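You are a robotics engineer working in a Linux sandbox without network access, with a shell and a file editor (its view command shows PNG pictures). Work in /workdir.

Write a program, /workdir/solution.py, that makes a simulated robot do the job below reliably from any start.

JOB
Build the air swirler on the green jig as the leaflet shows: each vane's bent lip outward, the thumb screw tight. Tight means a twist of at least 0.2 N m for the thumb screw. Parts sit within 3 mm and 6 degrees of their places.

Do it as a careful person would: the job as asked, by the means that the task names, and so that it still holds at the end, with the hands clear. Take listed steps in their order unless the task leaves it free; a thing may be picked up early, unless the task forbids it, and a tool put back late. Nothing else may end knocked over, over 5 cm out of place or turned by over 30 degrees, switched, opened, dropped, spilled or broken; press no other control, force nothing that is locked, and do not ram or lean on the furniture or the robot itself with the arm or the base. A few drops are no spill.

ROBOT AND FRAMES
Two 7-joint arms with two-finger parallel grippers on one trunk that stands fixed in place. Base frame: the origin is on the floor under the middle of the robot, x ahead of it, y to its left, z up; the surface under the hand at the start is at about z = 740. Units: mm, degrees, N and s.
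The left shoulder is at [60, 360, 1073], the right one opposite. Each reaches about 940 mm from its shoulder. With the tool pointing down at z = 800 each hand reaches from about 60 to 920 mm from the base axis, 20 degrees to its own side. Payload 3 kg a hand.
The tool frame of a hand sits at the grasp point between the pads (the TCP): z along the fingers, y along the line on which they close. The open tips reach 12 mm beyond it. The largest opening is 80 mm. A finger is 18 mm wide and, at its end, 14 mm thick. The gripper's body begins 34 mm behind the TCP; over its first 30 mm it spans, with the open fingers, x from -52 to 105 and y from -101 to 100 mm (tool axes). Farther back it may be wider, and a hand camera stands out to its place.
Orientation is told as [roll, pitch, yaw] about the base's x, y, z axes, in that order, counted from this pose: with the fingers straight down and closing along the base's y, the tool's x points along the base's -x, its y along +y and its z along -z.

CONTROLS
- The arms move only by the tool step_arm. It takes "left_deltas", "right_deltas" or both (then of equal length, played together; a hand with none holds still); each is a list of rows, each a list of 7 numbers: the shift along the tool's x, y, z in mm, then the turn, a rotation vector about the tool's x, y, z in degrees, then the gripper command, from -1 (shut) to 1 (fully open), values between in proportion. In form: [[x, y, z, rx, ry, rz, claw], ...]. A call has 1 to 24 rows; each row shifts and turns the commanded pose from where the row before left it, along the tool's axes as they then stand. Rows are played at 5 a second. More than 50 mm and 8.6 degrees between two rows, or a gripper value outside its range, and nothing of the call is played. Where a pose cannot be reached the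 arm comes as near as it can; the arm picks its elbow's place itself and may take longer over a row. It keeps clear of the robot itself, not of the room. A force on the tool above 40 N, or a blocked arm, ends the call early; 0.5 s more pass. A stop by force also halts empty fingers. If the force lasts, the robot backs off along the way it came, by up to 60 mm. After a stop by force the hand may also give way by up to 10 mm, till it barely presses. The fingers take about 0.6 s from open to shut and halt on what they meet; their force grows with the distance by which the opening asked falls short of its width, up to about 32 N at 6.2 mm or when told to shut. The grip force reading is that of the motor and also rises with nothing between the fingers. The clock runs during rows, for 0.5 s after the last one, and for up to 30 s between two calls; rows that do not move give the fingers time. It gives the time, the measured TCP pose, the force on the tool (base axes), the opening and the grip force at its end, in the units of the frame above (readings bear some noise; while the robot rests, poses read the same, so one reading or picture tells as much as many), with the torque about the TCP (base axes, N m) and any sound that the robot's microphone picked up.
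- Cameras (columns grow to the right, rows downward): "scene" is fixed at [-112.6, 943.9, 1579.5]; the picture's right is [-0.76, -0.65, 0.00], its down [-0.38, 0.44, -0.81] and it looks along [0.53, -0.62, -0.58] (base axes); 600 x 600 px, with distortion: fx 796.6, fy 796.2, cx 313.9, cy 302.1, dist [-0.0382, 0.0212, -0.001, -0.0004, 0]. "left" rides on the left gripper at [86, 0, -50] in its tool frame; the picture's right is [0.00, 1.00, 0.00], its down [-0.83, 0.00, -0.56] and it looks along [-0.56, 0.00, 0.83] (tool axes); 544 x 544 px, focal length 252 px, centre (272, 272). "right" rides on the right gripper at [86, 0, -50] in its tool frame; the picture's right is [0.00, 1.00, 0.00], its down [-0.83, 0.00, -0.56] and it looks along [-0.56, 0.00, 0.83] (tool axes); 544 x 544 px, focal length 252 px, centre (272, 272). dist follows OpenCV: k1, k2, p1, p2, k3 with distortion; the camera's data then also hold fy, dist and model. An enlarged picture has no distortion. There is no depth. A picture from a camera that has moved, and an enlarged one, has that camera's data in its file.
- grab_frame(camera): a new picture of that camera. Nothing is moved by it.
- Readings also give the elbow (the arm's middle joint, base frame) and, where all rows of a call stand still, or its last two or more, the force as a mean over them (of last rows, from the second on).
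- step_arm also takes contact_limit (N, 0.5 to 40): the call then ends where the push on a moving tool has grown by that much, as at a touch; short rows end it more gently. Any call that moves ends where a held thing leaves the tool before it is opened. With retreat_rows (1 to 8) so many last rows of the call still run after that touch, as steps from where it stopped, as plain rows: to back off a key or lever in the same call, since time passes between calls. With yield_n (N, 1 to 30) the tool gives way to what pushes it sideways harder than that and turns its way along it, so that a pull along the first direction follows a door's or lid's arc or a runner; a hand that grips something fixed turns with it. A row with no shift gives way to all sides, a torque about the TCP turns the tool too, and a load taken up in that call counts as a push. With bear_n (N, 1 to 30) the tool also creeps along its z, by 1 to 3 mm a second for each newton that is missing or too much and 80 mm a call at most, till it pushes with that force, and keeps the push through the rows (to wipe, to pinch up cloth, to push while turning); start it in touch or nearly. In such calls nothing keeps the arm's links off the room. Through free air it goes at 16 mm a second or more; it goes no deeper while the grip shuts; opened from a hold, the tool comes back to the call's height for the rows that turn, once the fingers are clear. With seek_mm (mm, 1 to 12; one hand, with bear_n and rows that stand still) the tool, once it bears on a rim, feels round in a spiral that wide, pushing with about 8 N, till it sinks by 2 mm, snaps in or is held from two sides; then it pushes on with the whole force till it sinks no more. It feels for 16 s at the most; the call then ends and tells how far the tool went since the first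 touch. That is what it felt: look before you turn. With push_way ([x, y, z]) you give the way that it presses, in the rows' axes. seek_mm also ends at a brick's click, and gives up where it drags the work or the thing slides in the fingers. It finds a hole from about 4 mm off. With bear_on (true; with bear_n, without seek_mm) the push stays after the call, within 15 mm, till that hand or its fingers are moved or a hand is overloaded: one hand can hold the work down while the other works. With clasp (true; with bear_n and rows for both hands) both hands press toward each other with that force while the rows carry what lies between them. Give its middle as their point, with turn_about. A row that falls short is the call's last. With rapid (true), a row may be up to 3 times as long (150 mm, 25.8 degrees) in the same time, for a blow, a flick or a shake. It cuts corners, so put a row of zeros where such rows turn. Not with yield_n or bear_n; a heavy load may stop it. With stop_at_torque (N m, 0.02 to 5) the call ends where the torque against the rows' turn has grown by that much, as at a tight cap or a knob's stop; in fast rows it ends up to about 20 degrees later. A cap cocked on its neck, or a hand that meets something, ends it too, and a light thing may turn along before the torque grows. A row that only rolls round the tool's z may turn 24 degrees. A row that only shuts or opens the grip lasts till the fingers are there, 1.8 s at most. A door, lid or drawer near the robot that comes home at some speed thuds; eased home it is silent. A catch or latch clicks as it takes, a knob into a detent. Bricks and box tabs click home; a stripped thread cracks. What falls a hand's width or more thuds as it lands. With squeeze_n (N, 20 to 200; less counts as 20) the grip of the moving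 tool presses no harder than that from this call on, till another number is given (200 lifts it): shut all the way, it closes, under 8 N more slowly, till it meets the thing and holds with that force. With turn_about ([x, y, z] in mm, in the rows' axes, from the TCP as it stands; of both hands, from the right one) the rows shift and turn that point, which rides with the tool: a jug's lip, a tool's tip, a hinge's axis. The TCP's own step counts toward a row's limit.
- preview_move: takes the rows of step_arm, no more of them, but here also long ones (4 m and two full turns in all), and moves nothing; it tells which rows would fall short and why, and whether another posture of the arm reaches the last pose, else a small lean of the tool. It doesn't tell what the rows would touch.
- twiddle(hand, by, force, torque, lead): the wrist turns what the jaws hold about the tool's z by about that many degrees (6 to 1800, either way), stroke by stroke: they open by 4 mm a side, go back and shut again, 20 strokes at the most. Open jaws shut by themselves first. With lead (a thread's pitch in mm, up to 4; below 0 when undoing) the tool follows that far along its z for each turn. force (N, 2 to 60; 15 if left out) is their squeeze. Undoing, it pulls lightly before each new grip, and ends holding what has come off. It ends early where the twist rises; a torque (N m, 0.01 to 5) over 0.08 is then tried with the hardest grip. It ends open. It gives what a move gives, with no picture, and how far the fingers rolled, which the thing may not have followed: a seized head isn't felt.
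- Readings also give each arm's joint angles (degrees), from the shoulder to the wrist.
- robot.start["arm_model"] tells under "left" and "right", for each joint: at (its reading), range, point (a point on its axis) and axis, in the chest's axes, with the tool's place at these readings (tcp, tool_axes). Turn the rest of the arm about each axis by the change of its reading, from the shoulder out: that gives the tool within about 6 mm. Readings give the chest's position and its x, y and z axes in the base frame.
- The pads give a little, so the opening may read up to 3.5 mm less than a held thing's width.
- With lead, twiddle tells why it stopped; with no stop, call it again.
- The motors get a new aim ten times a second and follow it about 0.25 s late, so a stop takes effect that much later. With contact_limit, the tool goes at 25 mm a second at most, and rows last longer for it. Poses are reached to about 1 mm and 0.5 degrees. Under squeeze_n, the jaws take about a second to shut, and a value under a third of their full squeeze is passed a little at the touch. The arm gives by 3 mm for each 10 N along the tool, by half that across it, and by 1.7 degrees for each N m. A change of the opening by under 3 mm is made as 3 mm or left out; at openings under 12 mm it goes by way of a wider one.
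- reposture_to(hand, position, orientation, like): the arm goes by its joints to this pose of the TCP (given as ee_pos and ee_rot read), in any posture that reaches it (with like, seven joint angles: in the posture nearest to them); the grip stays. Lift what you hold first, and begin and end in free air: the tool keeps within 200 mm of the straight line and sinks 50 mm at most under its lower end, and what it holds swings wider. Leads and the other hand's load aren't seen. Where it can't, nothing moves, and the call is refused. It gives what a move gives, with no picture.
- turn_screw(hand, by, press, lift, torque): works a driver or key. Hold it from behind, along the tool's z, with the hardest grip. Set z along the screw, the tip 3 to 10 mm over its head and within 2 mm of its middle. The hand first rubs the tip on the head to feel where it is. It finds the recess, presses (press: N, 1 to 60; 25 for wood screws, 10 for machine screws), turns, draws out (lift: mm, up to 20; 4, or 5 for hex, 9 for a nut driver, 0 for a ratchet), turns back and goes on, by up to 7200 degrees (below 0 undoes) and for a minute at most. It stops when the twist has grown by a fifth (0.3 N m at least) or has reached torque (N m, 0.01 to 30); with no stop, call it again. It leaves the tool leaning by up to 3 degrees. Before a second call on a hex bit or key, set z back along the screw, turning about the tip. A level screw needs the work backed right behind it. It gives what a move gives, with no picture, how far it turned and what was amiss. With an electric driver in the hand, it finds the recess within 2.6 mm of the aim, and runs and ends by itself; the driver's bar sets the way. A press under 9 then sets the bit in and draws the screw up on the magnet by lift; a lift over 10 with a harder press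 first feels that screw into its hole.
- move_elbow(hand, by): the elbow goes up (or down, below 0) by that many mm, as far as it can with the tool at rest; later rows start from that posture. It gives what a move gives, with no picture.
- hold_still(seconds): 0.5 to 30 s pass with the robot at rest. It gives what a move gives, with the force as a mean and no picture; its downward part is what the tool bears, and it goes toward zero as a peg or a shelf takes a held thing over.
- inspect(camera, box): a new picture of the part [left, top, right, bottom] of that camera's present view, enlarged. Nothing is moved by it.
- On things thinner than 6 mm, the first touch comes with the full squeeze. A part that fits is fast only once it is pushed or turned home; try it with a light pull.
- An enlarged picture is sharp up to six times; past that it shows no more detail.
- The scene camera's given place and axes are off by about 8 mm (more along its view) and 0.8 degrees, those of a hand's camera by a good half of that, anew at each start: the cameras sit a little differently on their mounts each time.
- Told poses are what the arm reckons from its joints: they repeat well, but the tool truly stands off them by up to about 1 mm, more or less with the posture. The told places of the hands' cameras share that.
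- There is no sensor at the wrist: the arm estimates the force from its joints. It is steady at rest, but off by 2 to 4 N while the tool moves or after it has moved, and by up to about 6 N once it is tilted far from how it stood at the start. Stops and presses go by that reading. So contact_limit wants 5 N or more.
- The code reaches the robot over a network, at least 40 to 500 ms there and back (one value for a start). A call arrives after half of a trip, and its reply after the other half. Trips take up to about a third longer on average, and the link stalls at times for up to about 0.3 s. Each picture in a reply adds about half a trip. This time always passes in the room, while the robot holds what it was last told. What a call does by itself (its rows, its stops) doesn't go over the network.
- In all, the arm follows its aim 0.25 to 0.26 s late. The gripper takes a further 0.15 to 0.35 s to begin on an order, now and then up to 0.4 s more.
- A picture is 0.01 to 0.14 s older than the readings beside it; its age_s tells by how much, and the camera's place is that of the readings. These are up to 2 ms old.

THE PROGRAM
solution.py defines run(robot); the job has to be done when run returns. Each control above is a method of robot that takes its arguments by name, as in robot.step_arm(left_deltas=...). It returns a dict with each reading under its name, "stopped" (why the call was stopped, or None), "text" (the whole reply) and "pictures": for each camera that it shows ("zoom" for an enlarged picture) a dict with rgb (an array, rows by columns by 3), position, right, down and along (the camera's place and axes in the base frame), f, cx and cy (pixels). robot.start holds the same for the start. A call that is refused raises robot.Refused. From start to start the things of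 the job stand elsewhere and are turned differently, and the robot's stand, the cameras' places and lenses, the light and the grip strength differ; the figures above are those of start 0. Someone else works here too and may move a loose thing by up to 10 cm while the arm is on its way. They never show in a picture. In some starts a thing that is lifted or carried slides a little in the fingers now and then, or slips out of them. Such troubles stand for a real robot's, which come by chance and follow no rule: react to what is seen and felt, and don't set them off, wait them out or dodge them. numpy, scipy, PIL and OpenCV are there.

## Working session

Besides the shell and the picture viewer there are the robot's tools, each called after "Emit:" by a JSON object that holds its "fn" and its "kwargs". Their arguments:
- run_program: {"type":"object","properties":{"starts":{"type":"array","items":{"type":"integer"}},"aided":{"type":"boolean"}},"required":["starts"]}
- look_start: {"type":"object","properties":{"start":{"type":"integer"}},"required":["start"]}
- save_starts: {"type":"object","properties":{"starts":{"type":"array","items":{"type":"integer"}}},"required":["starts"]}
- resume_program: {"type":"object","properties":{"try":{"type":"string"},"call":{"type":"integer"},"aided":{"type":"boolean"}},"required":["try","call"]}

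Start 0 reads:
time_s: 0.0
left_ee_pos: [678.3, 140.6, 1032.6]
left_ee_rot: [0.0, 0.0, 0.0]
left_ft_force: [0.0, 0.0, 0.0]
left_moment: [0.0, 0.0, 0.0]
left_opening: 80.0
left_gripper_force: 0.0
left_joint angles: [16.4, 20.6, 3.6, 96.4, -1.5, 63.1, 20.5]
left_elbow: [239.0, 302.2, 1339.9]
right_ee_pos: [438.0, -338.2, 1069.3]
right_ee_rot: [0.0, 0.0, -0.1]
right_ft_force: [0.0, 0.0, 0.0]
right_moment: [0.0, 0.0, 0.0]
right_opening: 80.0
right_gripper_force: 0.0
right_joint angles: [1.5, -29.9, 1.7, 148.5, 1.0, 61.3, 2.6]
right_elbow: [-26.0, -360.1, 1388.0]
chest position: [-0.1, -0.0, 1072.9]
chest axes: [[1.0, -0.0002, 0.0], [0.0002, 1.0, 0.0], [0.0, 0.0, 1.0]]
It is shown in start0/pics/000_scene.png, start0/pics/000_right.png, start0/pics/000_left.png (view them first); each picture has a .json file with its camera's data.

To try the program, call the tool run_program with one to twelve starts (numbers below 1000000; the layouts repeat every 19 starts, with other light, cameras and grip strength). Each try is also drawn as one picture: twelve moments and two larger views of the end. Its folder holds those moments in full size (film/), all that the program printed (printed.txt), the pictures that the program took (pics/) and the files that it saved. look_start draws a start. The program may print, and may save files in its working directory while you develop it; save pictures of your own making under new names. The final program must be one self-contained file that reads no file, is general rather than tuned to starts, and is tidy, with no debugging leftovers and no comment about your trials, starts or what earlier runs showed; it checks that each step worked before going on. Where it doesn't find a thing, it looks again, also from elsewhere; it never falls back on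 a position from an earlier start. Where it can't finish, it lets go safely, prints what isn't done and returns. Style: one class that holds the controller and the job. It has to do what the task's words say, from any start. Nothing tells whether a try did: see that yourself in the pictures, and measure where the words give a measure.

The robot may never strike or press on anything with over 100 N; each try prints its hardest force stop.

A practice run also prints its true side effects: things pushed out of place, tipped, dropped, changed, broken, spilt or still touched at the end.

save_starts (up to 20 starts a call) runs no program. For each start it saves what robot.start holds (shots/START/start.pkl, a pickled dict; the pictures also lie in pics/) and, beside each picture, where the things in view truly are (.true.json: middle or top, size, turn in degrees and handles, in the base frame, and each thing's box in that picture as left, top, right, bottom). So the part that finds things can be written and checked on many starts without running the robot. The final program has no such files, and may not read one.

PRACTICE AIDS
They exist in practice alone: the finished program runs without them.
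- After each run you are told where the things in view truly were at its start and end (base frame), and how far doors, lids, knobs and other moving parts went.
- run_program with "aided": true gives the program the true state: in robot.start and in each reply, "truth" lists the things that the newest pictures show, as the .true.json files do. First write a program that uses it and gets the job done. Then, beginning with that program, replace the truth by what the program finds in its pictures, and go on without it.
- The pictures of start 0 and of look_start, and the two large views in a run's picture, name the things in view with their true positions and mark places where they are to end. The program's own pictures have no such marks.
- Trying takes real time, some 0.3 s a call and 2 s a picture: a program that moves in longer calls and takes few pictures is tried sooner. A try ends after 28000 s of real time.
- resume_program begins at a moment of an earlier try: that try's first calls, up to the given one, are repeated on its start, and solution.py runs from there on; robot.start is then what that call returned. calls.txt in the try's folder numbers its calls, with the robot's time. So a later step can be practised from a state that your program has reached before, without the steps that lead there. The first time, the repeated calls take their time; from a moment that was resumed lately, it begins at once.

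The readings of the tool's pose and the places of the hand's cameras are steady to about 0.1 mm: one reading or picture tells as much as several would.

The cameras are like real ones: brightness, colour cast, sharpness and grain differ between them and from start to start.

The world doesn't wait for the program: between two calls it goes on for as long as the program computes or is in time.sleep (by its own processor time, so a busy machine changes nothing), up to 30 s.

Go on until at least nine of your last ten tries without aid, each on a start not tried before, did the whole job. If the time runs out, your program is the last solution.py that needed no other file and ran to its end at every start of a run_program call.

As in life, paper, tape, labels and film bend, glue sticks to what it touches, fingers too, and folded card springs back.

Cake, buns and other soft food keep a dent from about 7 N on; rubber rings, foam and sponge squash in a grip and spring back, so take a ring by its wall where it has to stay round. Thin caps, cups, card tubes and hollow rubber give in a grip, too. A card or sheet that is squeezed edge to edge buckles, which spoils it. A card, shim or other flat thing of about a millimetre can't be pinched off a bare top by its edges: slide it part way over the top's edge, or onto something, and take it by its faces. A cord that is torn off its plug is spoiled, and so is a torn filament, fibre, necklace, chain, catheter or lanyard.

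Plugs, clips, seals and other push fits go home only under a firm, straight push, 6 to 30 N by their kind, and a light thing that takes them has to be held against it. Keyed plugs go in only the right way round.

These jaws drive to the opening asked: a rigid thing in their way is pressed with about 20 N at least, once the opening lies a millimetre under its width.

```bash
cd /workdir; ls -laR . | head -50; cat start0/pics/*.json; nproc; free -g; python3 -V
```

```text
.:
total 16
drwxr-xr-x  4 agent agent 4096 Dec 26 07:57 .
drwxr-xr-x 22 root  root  4096 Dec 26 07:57 ..
drwxr-xr-x  2 agent agent 4096 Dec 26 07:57 pics
drwxr-xr-x  3 agent agent 4096 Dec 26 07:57 start0

./pics:
total 8
drwxr-xr-x 2 agent agent 4096 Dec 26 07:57 .
drwxr-xr-x 4 agent agent 4096 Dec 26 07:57 ..

./start0:
total 12
drwxr-xr-x 3 agent agent 4096 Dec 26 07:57 .
drwxr-xr-x 4 agent agent 4096 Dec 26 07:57 ..
drwxr-xr-x 2 agent agent 4096 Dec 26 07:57 pics

./start0/pics:
total 1256
drwxr-xr-x 2 agent agent   4096 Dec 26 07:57 .
drwxr-xr-x 3 agent agent   4096 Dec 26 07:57 ..
-rw-r--r-- 1 agent agent    193 Jan  1  1970 000_left.json
-rw-r--r-- 1 agent agent 376324 Jan  1  1970 000_left.png
-rw-r--r-- 1 agent agent    190 Jan  1  1970 000_right.json
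-rw-r--r-- 1 agent agent 386633 Jan  1  1970 000_right.png
-rw-r--r-- 1 agent agent    277 Jan  1  1970 000_scene.json
-rw-r--r-- 1 agent agent 499397 Jan  1  1970 000_scene.png
{"position": [592.2, 140.6, 1082.3], "right": [-0.0007, 1.0, 0.0004], "down": [0.8254, 0.0003, 0.5646], "along": [0.5646, 0.0008, -0.8254], "f": 252.4, "cx": 272.0, "cy": 272.0, "age_s": 0.035}{"position": [352.8, -337.7, 1119.6], "right": [0.0011, 1.0, -0.0], "down": [0.8258, -0.001, 0.564], "along": [0.564, -0.0006, -0.8258], "f": 252.4, "cx": 272.0, "cy": 272.0, "age_s": 0.036}{"position": [-112.6, 943.9, 1579.5], "right": [-0.7593, -0.6507, 0.0], "down": [-0.3787, 0.4419, -0.8132], "along": [0.5292, -0.6175, -0.5819], "f": 796.6, "cx": 313.9, "cy": 302.1, "fy": 796.2, "dist": [-0.0382, 0.0212, -0.001, -0.0004, 0], "model": "radial", "age_s": 0.088}2
               total        used        free      shared  buff/cache   available
Mem:               3           0           3           0           0           3
Swap:              0           0           0
Python 3.13.15
```

View /workdir/start0/pics/000_scene.png

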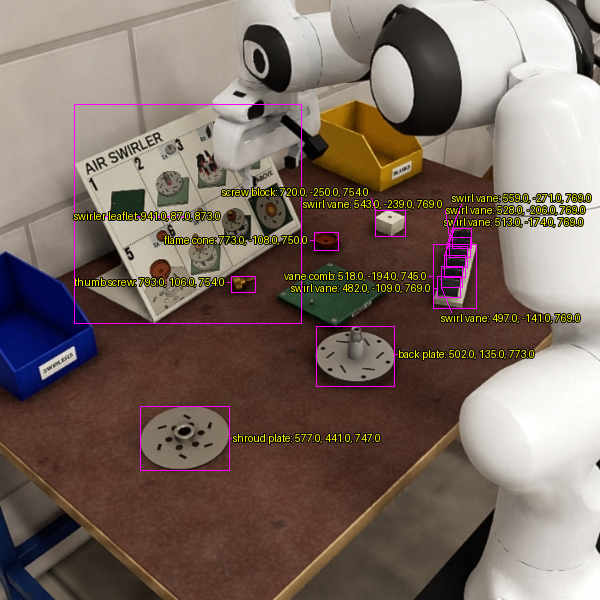

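View /workdir/start0/pics/000_right.png

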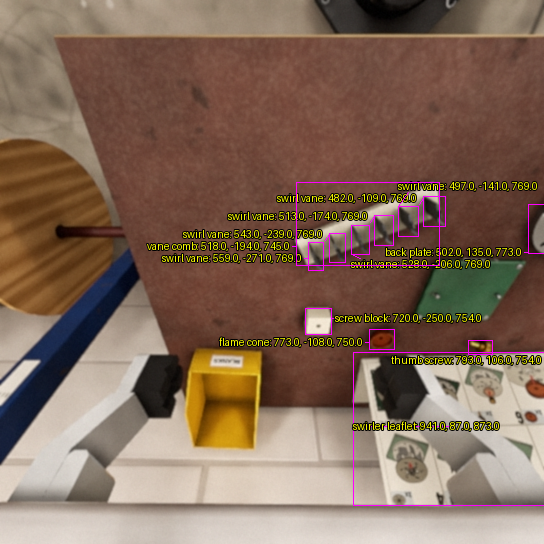

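View /workdir/start0/pics/000_left.png

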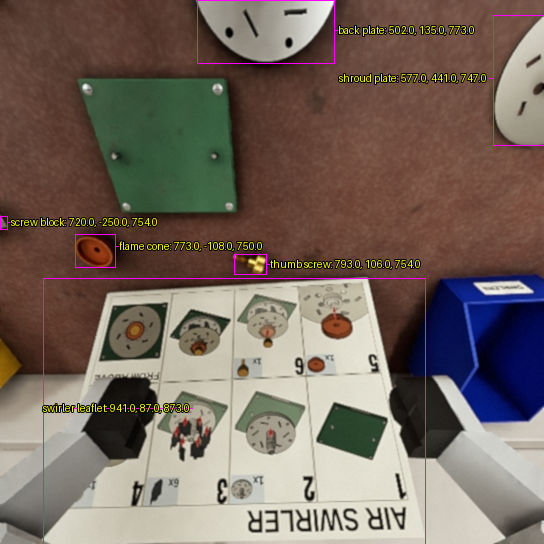

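Emit:
{"fn": "save_starts", "kwargs": {"starts": [0,1,2,3,4,5,6,7,8,9,10,11,12,13,14,15,16,17,18]}}

```text
shots/0: start.pkl, pics/000_scene.true.json, pics/000_right.true.json, pics/000_left.true.json
shots/1: start.pkl, pics/000_scene.true.json, pics/000_right.true.json, pics/000_left.true.json
shots/2: start.pkl, pics/000_scene.true.json, pics/000_right.true.json, pics/000_left.true.json
shots/3: start.pkl, pics/000_scene.true.json, pics/000_right.true.json, pics/000_left.true.json
shots/4: start.pkl, pics/000_scene.true.json, pics/000_right.true.json, pics/000_left.true.json
shots/5: start.pkl, pics/000_scene.true.json, pics/000_right.true.json, pics/000_left.true.json
shots/6: start.pkl, pics/000_scene.true.json, pics/000_right.true.json, pics/000_left.true.json
shots/7: start.pkl, pics/000_scene.true.json, pics/000_right.true.json, pics/000_left.true.json
shots/8: start.pkl, pics/000_scene.true.json, pics/000_right.true.json, pics/000_left.true.json
shots/9: start.pkl, pics/000_scene.true.json, pics/000_right.true.json, pics/000_left.true.json
shots/10: start.pkl, pics/000_scene.true.json, pics/000_right.true.json, pics/000_left.true.json
shots/11: start.pkl, pics/000_scene.true.json, pics/000_right.true.json, pics/000_left.true.json
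shots/12: start.pkl, pics/000_scene.true.json, pics/000_right.true.json, pics/000_left.true.json
shots/13: start.pkl, pics/000_scene.true.json, pics/000_right.true.json, pics/000_left.true.json
shots/14: start.pkl, pics/000_scene.true.json, pics/000_right.true.json, pics/000_left.true.json
shots/15: start.pkl, pics/000_scene.true.json, pics/000_right.true.json, pics/000_left.true.json
shots/16: start.pkl, pics/000_scene.true.json, pics/000_right.true.json, pics/000_left.true.json
shots/17: start.pkl, pics/000_scene.true.json, pics/000_right.true.json, pics/000_left.true.json
shots/18: start.pkl, pics/000_scene.true.json, pics/000_right.true.json, pics/000_left.true.json
```

```bash
cd /workdir; ls -R shots | head -40; cat shots/0/pics/*scene.true.json; python3 -c "
import pickle
d=pickle.load(open('shots/0/start.pkl','rb'))
for k,v in d.items():
    if k!='pictures': print(k, v)
print({k:{a:(b if a!='rgb' else b.shape) for a,b in v.items()} for k,v in d['pictures'].items()})
"; pip list 2>/dev/null
```

```text
shots:
0
1
10
11
12
13
14
15
16
17
18
2
3
4
5
6
7
8
9

shots/0:
pics
start.pkl

shots/0/pics:
000_left.json
000_left.png
000_left.true.json
000_right.json
000_right.png
000_right.true.json
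000_scene.json
000_scene.png
000_scene.true.json

shots/1:
pics
start.pkl

{"time_s": 0.0, "things": [{"name": "back plate", "centre": [502.0, 135.0, 773.0], "size": [131.0, 131.0, 66.0], "yaw": 143.0, "tilt": 0, "foot_top_z": [740.0, 806.0], "box": [316, 326, 394, 386]}, {"name": "swirl vane", "centre": [482.0, -109.0, 769.0], "size": [38.0, 9.0, 50.0], "yaw": 25.0, "tilt": 0, "foot_top_z": [743.0, 794.0], "box": [437, 276, 460, 297]}, {"name": "swirl vane", "centre": [497.0, -141.0, 769.0], "size": [38.0, 9.0, 50.0], "yaw": 25.0, "tilt": 0, "foot_top_z": [743.0, 794.0], "box": [441, 266, 462, 287]}, {"name": "swirl vane", "centre": [513.0, -174.0, 769.0], "size": [38.0, 9.0, 50.0], "yaw": 25.0, "tilt": 0, "foot_top_z": [743.0, 794.0], "box": [444, 255, 465, 277]}, {"name": "swirl vane", "centre": [528.0, -206.0, 769.0], "size": [38.0, 9.0, 50.0], "yaw": 25.0, "tilt": 0, "foot_top_z": [743.0, 794.0], "box": [446, 246, 467, 267]}, {"name": "swirl vane", "centre": [543.0, -239.0, 769.0], "size": [38.0, 9.0, 50.0], "yaw": 25.0, "tilt": 0, "foot_top_z": [743.0, 794.0], "box": [449, 237, 470, 257]}, {"name": "swirl vane", "centre": [559.0, -271.0, 769.0], "size": [38.0, 9.0, 50.0], "yaw": 25.0, "tilt": 0, "foot_top_z": [743.0, 794.0], "box": [452, 228, 471, 248]}, {"name": "shroud plate", "centre": [577.0, 441.0, 747.0], "size": [131.0, 131.0, 14.0], "yaw": 116.0, "tilt": 0, "foot_top_z": [740.0, 754.0], "box": [140, 406, 229, 470]}, {"name": "flame cone", "centre": [773.0, -108.0, 750.0], "size": [49.0, 49.0, 21.0], "yaw": -2.0, "tilt": 0, "foot_top_z": [740.0, 761.0], "box": [314, 232, 338, 250]}, {"name": "thumb screw", "centre": [793.0, 106.0, 754.0], "size": [27.0, 27.0, 44.0], "yaw": -111.0, "tilt": 90, "foot_top_z": [740.0, 767.0], "box": [231, 276, 255, 292]}, {"name":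 "swirler leaflet", "centre": [941.0, 87.0, 873.0], "size": [420.0, 193.0, 265.0], "yaw": -86.0, "tilt": 0, "foot_top_z": [740.0, 1005.0], "box": [74, 104, 301, 323]}, {"name": "vane comb", "centre": [518.0, -194.0, 745.0], "size": [216.0, 52.0, 11.0], "yaw": -65.0, "tilt": 0, "foot_top_z": [740.0, 751.0], "box": [433, 244, 476, 308]}, {"name": "screw block", "centre": [720.0, -250.0, 754.0], "size": [44.0, 44.0, 29.0], "yaw": -90.0, "tilt": 0, "foot_top_z": [740.0, 769.0], "box": [375, 210, 405, 236]}]}stopped None
text time_s: 0.0
left_ee_pos: [678.3, 140.6, 1032.6]
left_ee_rot: [0.0, 0.0, 0.0]
left_ft_force: [0.0, 0.0, 0.0]
left_moment: [0.0, 0.0, 0.0]
left_opening: 80.0
left_gripper_force: 0.0
left_joint angles: [16.4, 20.6, 3.6, 96.4, -1.5, 63.1, 20.5]
left_elbow: [239.0, 302.2, 1339.9]
right_ee_pos: [438.0, -338.2, 1069.3]
right_ee_rot: [0.0, 0.0, -0.1]
right_ft_force: [0.0, 0.0, 0.0]
right_moment: [0.0, 0.0, 0.0]
right_opening: 80.0
right_gripper_force: 0.0
right_joint angles: [1.5, -29.9, 1.7, 148.5, 1.0, 61.3, 2.6]
right_elbow: [-26.0, -360.1, 1388.0]
chest position: [-0.1, -0.0, 1072.9]
chest axes: [[1.0, -0.0002, 0.0], [0.0002, 1.0, 0.0], [0.0, 0.0, 1.0]]
time_s 0.0
left_ee_pos [678.3, 140.6, 1032.6]
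left_ee_rot [0.0, 0.0, 0.0]
left_ft_force [0.0, 0.0, 0.0]
left_moment [0.0, 0.0, 0.0]
left_opening 80.0
left_gripper_force 0.0
left_joint angles [16.4, 20.6, 3.6, 96.4, -1.5, 63.1, 20.5]
left_elbow [239.0, 302.2, 1339.9]
right_ee_pos [438.0, -338.2, 1069.3]
right_ee_rot [0.0, 0.0, -0.1]
right_ft_force [0.0, 0.0, 0.0]
right_moment [0.0, 0.0, 0.0]
right_opening 80.0
right_gripper_force 0.0
right_joint angles [1.5, -29.9, 1.7, 148.5, 1.0, 61.3, 2.6]
right_elbow [-26.0, -360.1, 1388.0]
chest position [-0.1, -0.0, 1072.9]
chest axes [[1.0, -0.0002, 0.0], [0.0002, 1.0, 0.0], [0.0, 0.0, 1.0]]
arm_model {'left': {'at': [16.39, 20.58, 3.62, 96.37, -1.48, 63.05, 20.49], 'range': [[-164.0, 164.0], [-99.0, 99.0], [-164.0, 164.0], [6.0, 174.0], [-164.0, 164.0], [-33.0, 179.0], [-209.0, 119.0]], 'point': [[60.0, 360.0, 0.0], [60.0, 360.0, 0.0], [166.6, 328.7, 295.8], [239.1, 301.9, 266.9], [595.7, 171.3, 166.6], [595.7, 171.3, 166.6], [678.2, 140.7, 59.7]], 'axis': [[0.0, 0.0, -1.0], [0.2821, 0.9594, 0.0], [-0.3373, 0.0992, -0.9362], [0.3383, 0.9408, -0.0222], [-0.8356, 0.3111, 0.4527], [0.3493, 0.937, 0.0008], [-0.0008, -0.0005, 1.0]], 'slides': [False, False, False, False, False, False, False], 'tcp': [678.3, 140.7, -40.3], 'tool_axes': [[-1.0, -0.0008, -0.0008], [-0.0008, 1.0, 0.0005], [0.0008, 0.0005, -1.0]]}, 'right': {'at': [1.51, -29.85, 1.7, 148.51, 0.96, 61.31, 2.6], 'range': [[-164.0, 164.0], [-99.0, 99.0], [-164.0, 164.0], [6.0, 174.0], [-164.0, 164.0], [-33.0, 179.0], [-209.0, 119.0]], 'point': [[60.0, -360.0, 0.0], [60.0, -360.0, 0.0], [-97.2, -364.1, 274.1], [-25.8, -359.8, 315.1], [350.3, -341.9, 203.3], [350.3, -341.9, 203.3], [438.2, -338.0, 96.3]], 'axis': [[0.0, 0.0, 1.0], [-0.0263, 0.9997, 0.0], [-0.4976, -0.0131, 0.8673], [-0.052, 0.9985, -0.0148], [0.8765, 0.0386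, -0.4798], [-0.044, 0.999, 0.0], [0.0004, 0.0, -1.0]], 'slides': [False, False, False, False, False, False, False], 'tcp': [438.3, -338.0, -3.7], 'tool_axes': [[-1.0, 0.0014, -0.0004], [0.0014, 1.0, 0.0], [0.0004, 0.0, -1.0]]}}
{'scene': {'position': array([-112.6,  943.9, 1579.5]), 'right': array([-0.7593, -0.6507,  0.    ]), 'down': array([-0.3787,  0.4419, -0.8132]), 'along': array([ 0.5292, -0.6175, -0.5819]), 'f': 796.6, 'cx': 313.9, 'cy': 302.1, 'fy': 796.2, 'dist': array([-0.0382,  0.0212, -0.001 , -0.0004,  0.    ]), 'model': 'radial', 'age_s': 0.088, 'rgb': (600, 600, 3)}, 'right': {'position': array([ 352.8, -337.7, 1119.6]), 'right': array([ 0.0011,  1.    , -0.    ]), 'down': array([ 0.8258, -0.001 ,  0.564 ]), 'along': array([ 5.640e-01, -6.000e-04, -8.258e-01]), 'f': 252.4, 'cx': 272.0, 'cy': 272.0, 'age_s': 0.036, 'rgb': (544, 544, 3)}, 'left': {'position': array([ 592.2,  140.6, 1082.3]), 'right': array([-7.e-04,  1.e+00,  4.e-04]), 'down': array([8.254e-01, 3.000e-04, 5.646e-01]), 'along': array([ 5.646e-01,  8.000e-04, -8.254e-01]), 'f': 252.4, 'cx': 272.0, 'cy': 272.0, 'age_s': 0.035, 'rgb': (544, 544, 3)}}
```

```bash
cd /workdir; cat > mont.py <<'E'
import pickle, numpy as np, json, glob
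from PIL import Image, ImageDraw
for grp,name in ((range(0,9),'a'),(range(9,19),'b')):
    im=Image.new('RGB',(1800,600*((len(grp)+2)//3)))
    for i,s in enumerate(grp):
        d=pickle.load(open(f'shots/{s}/start.pkl','rb'))
        p=Image.fromarray(d['pictures']['scene']['rgb']); ImageDraw.Draw(p).text((5,5),str(s),fill='yellow')
        im.paste(p,(600*(i%3),600*(i//3)))
    im.save(f'/tmp/m_{name}.png')
for s in range(19):
    d=pickle.load(open(f'shots/{s}/start.pkl','rb'))
    th={}
    for f in glob.glob(f'shots/{s}/pics/*.true.json'):
        for t in json.load(open(f))['things']:
            th[(t['name'],tuple(t['centre']))]=t
    print('START',s,d['left_ee_pos'],d['right_ee_pos'],d['chest position'], d['pictures']['scene']['position'])
    for k in sorted(th):
        t=th[k]
        print('   ',t['name'],t['centre'],t['size'],t['yaw'],t['tilt'],t['foot_top_z'])
E
python3 mont.py > /tmp/all.txt; head -75 /tmp/all.txt; python3 -c "import cv2,scipy,numpy;print(cv2.__version__,scipy.__version__,numpy.__version__)"; python3 -c "import torch"; python3 -c "import matplotlib"; python3 -c "import mujoco"
```

```text
START 0 [678.3, 140.6, 1032.6] [438.0, -338.2, 1069.3] [-0.1, -0.0, 1072.9] [-112.6  943.9 1579.5]
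    back plate [502.0, 135.0, 773.0] [131.0, 131.0, 66.0] 143.0 0 [740.0, 806.0]
    flame cone [773.0, -108.0, 750.0] [49.0, 49.0, 21.0] -2.0 0 [740.0, 761.0]
    screw block [720.0, -250.0, 754.0] [44.0, 44.0, 29.0] -90.0 0 [740.0, 769.0]
    shroud plate [577.0, 441.0, 747.0] [131.0, 131.0, 14.0] 116.0 0 [740.0, 754.0]
    swirl vane [482.0, -109.0, 769.0] [38.0, 9.0, 50.0] 25.0 0 [743.0, 794.0]
    swirl vane [497.0, -141.0, 769.0] [38.0, 9.0, 50.0] 25.0 0 [743.0, 794.0]
    swirl vane [513.0, -174.0, 769.0] [38.0, 9.0, 50.0] 25.0 0 [743.0, 794.0]
    swirl vane [528.0, -206.0, 769.0] [38.0, 9.0, 50.0] 25.0 0 [743.0, 794.0]
    swirl vane [543.0, -239.0, 769.0] [38.0, 9.0, 50.0] 25.0 0 [743.0, 794.0]
    swirl vane [559.0, -271.0, 769.0] [38.0, 9.0, 50.0] 25.0 0 [743.0, 794.0]
    swirler leaflet [941.0, 87.0, 873.0] [420.0, 193.0, 265.0] -86.0 0 [740.0, 1005.0]
    thumb screw [793.0, 106.0, 754.0] [27.0, 27.0, 44.0] -111.0 90 [740.0, 767.0]
    vane comb [518.0, -194.0, 745.0] [216.0, 52.0, 11.0] -65.0 0 [740.0, 751.0]
START 1 [582.1, 279.6, 1020.2] [585.6, -302.4, 1049.4] [0.1, 0.1, 1072.8] [ 391.5  106.2 1858.1]
    back plate [687.0, 299.0, 773.0] [131.0, 131.0, 66.0] -76.0 0 [740.0, 806.0]
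    flame cone [761.0, -223.0, 750.0] [49.0, 49.0, 21.0] 27.0 0 [740.0, 761.0]
    screw block [720.0, -150.0, 754.0] [44.0, 44.0, 29.0] -90.0 0 [740.0, 769.0]
    shroud plate [702.0, 492.0, 747.0] [131.0, 131.0, 14.0] -121.0 0 [740.0, 754.0]
    swirl vane [443.0, -150.0, 769.0] [38.0, 9.0, 50.0] -36.0 0 [743.0, 794.0]
    swirl vane [464.0, -121.0, 769.0] [38.0, 9.0, 50.0] -36.0 0 [743.0, 794.0]
    swirl vane [485.0, -91.0, 769.0] [38.0, 9.0, 50.0] -36.0 0 [743.0, 794.0]
    swirl vane [506.0, -62.0, 769.0] [38.0, 9.0, 50.0] -36.0 0 [743.0, 794.0]
    swirl vane [527.0, -33.0, 769.0] [38.0, 9.0, 50.0] -36.0 0 [743.0, 794.0]
    swirl vane [548.0, -4.0, 769.0] [38.0, 9.0, 50.0] -36.0 0 [743.0, 794.0]
    thumb screw [676.0, -84.0, 754.0] [27.0, 27.0, 44.0] -96.0 90 [740.0, 767.0]
    vane comb [491.0, -77.0, 745.0] [216.0, 52.0, 11.0] -126.0 0 [740.0, 751.0]
START 2 [532.9, 227.5, 1052.9] [582.3, -281.3, 1014.3] [0.0, -0.0, 1072.8] [-209.1 1280.3 1921.9]
    back plate [477.0, 223.0, 773.0] [131.0, 131.0, 66.0] -94.0 0 [740.0, 806.0]
    flame cone [537.0, 25.0, 750.0] [49.0, 49.0, 21.0] 60.0 0 [740.0, 761.0]
    screw block [770.0, -200.0, 754.0] [44.0, 44.0, 29.0] -90.0 0 [740.0, 769.0]
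    shroud plate [671.0, 460.0, 747.0] [131.0, 131.0, 14.0] 146.0 0 [740.0, 754.0]
    swirl vane [622.0, -251.0, 769.0] [38.0, 9.0, 50.0] 0.0 0 [743.0, 794.0]
    swirl vane [622.0, -215.0, 769.0] [38.0, 9.0, 50.0] 0.0 0 [743.0, 794.0]
    swirl vane [622.0, -179.0, 769.0] [38.0, 9.0, 50.0] 0.0 0 [743.0, 794.0]
    swirl vane [622.0, -143.0, 769.0] [38.0, 9.0, 50.0] 0.0 0 [743.0, 794.0]
    swirl vane [622.0, -107.0, 769.0] [38.0, 9.0, 50.0] 0.0 0 [743.0, 794.0]
    swirl vane [622.0, -71.0, 769.0] [38.0, 9.0, 50.0] 0.0 0 [743.0, 794.0]
    thumb screw [785.0, -270.0, 754.0] [27.0, 27.0, 44.0] -139.0 90 [740.0, 767.0]
    vane comb [618.0, -163.0, 745.0] [216.0, 52.0, 11.0] -90.0 0 [740.0, 751.0]
START 3 [573.9, 238.9, 1038.4] [514.9, -306.7, 1061.2] [-0.0, 0.0, 1073.2] [ 489.9 -570.5 1523.1]
    back plate [744.0, 212.0, 773.0] [131.0, 131.0, 66.0] -78.0 0 [740.0, 806.0]
    flame cone [610.0, 64.0, 750.0] [49.0, 49.0, 21.0] 116.0 0 [740.0, 761.0]
    screw block [820.0, -250.0, 754.0] [44.0, 44.0, 29.0] -90.0 0 [740.0, 769.0]
    shroud plate [781.0, 438.0, 747.0] [131.0, 131.0, 14.0] 48.0 0 [740.0, 754.0]
    swirl vane [653.0, -132.0, 769.0] [38.0, 9.0, 50.0] 16.0 0 [743.0, 794.0]
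    swirl vane [663.0, -167.0, 769.0] [38.0, 9.0, 50.0] 16.0 0 [743.0, 794.0]
    swirl vane [673.0, -202.0, 769.0] [38.0, 9.0, 50.0] 16.0 0 [743.0, 794.0]
    swirl vane [683.0, -236.0, 769.0] [38.0, 9.0, 50.0] 16.0 0 [743.0, 794.0]
    swirl vane [693.0, -271.0, 769.0] [38.0, 9.0, 50.0] 16.0 0 [743.0, 794.0]
    swirl vane [703.0, -305.0, 769.0] [38.0, 9.0, 50.0] 16.0 0 [743.0, 794.0]
    thumb screw [676.0, -56.0, 754.0] [27.0, 27.0, 44.0] 92.0 90 [740.0, 767.0]
    vane comb [675.0, -223.0, 745.0] [216.0, 52.0, 11.0] -74.0 0 [740.0, 751.0]
START 4 [570.7, 280.8, 1027.7] [574.3, -250.0, 1014.2] [-0.1, 0.1, 1073.0] [  34.2  991.9 1523.1]
    back plate [594.0, 153.0, 773.0] [131.0, 131.0, 66.0] 92.0 0 [740.0, 806.0]
    flame cone [833.0, 243.0, 750.0] [49.0, 49.0, 21.0] -128.0 0 [740.0, 761.0]
    screw block [870.0, -200.0, 754.0] [44.0, 44.0, 29.0] -90.0 0 [740.0, 769.0]
    shroud plate [829.0, 415.0, 747.0] [131.0, 131.0, 14.0] -124.0 0 [740.0, 754.0]
    swirl vane [699.0, -243.0, 769.0] [38.0, 9.0, 50.0] -8.0 0 [743.0, 794.0]
    swirl vane [705.0, -207.0, 769.0] [38.0, 9.0, 50.0] -8.0 0 [743.0, 794.0]
    swirl vane [710.0, -172.0, 769.0] [38.0, 9.0, 50.0] -8.0 0 [743.0, 794.0]
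    swirl vane [715.0, -136.0, 769.0] [38.0, 9.0, 50.0] -8.0 0 [743.0, 794.0]
    swirl vane [720.0, -100.0, 769.0] [38.0, 9.0, 50.0] -8.0 0 [743.0, 794.0]
    swirl vane [725.0, -65.0, 769.0] [38.0, 9.0, 50.0] -8.0 0 [743.0, 794.0]
    thumb screw [910.0, -128.0, 754.0] [27.0, 27.0, 44.0] -30.0 90 [740.0, 767.0]
    vane comb [708.0, -156.0, 745.0] [216.0, 52.0, 11.0] -98.0 0 [740.0, 751.0]
START 5 [600.0, 158.9, 1051.1] [469.7, -280.6, 1015.2] [0.0, 0.1, 1073.0] [ 242.4 1095.1 1691.4]
    back plate [651.0, 219.0, 773.0] [131.0, 131.0, 66.0] 165.0 0 [740.0, 806.0]
    flame cone [430.0, 19.0, 750.0] [49.0, 49.0, 21.0] -26.0 0 [740.0, 761.0]
    screw block [670.0, -250.0, 754.0] [44.0, 44.0, 29.0] -90.0 0 [740.0, 769.0]
    shroud plate [592.0, 454.0, 747.0] [131.0, 131.0, 14.0] 116.0 0 [740.0, 754.0]
    swirl vane [592.0, -283.0, 769.0] [38.0, 9.0, 50.0] 0.0 0 [743.0, 794.0]
    swirl vane [592.0, -247.0, 769.0] [38.0, 9.0, 50.0] 0.0 0 [743.0, 794.0]
    swirl vane [592.0, -211.0, 769.0] [38.0, 9.0, 50.0] 0.0 0 [743.0, 794.0]
    swirl vane [592.0, -175.0, 769.0] [38.0, 9.0, 50.0] 0.0 0 [743.0, 794.0]
4.12.0 1.16.1 2.3.5Traceback (most recent call last):
  File "<string>", line 1, in <module>
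    import torch
ModuleNotFoundError: No module named 'torch'
Traceback (most recent call last):
  File "<string>", line 1, in <module>
    import matplotlib
ModuleNotFoundError: No module named 'matplotlib'
```

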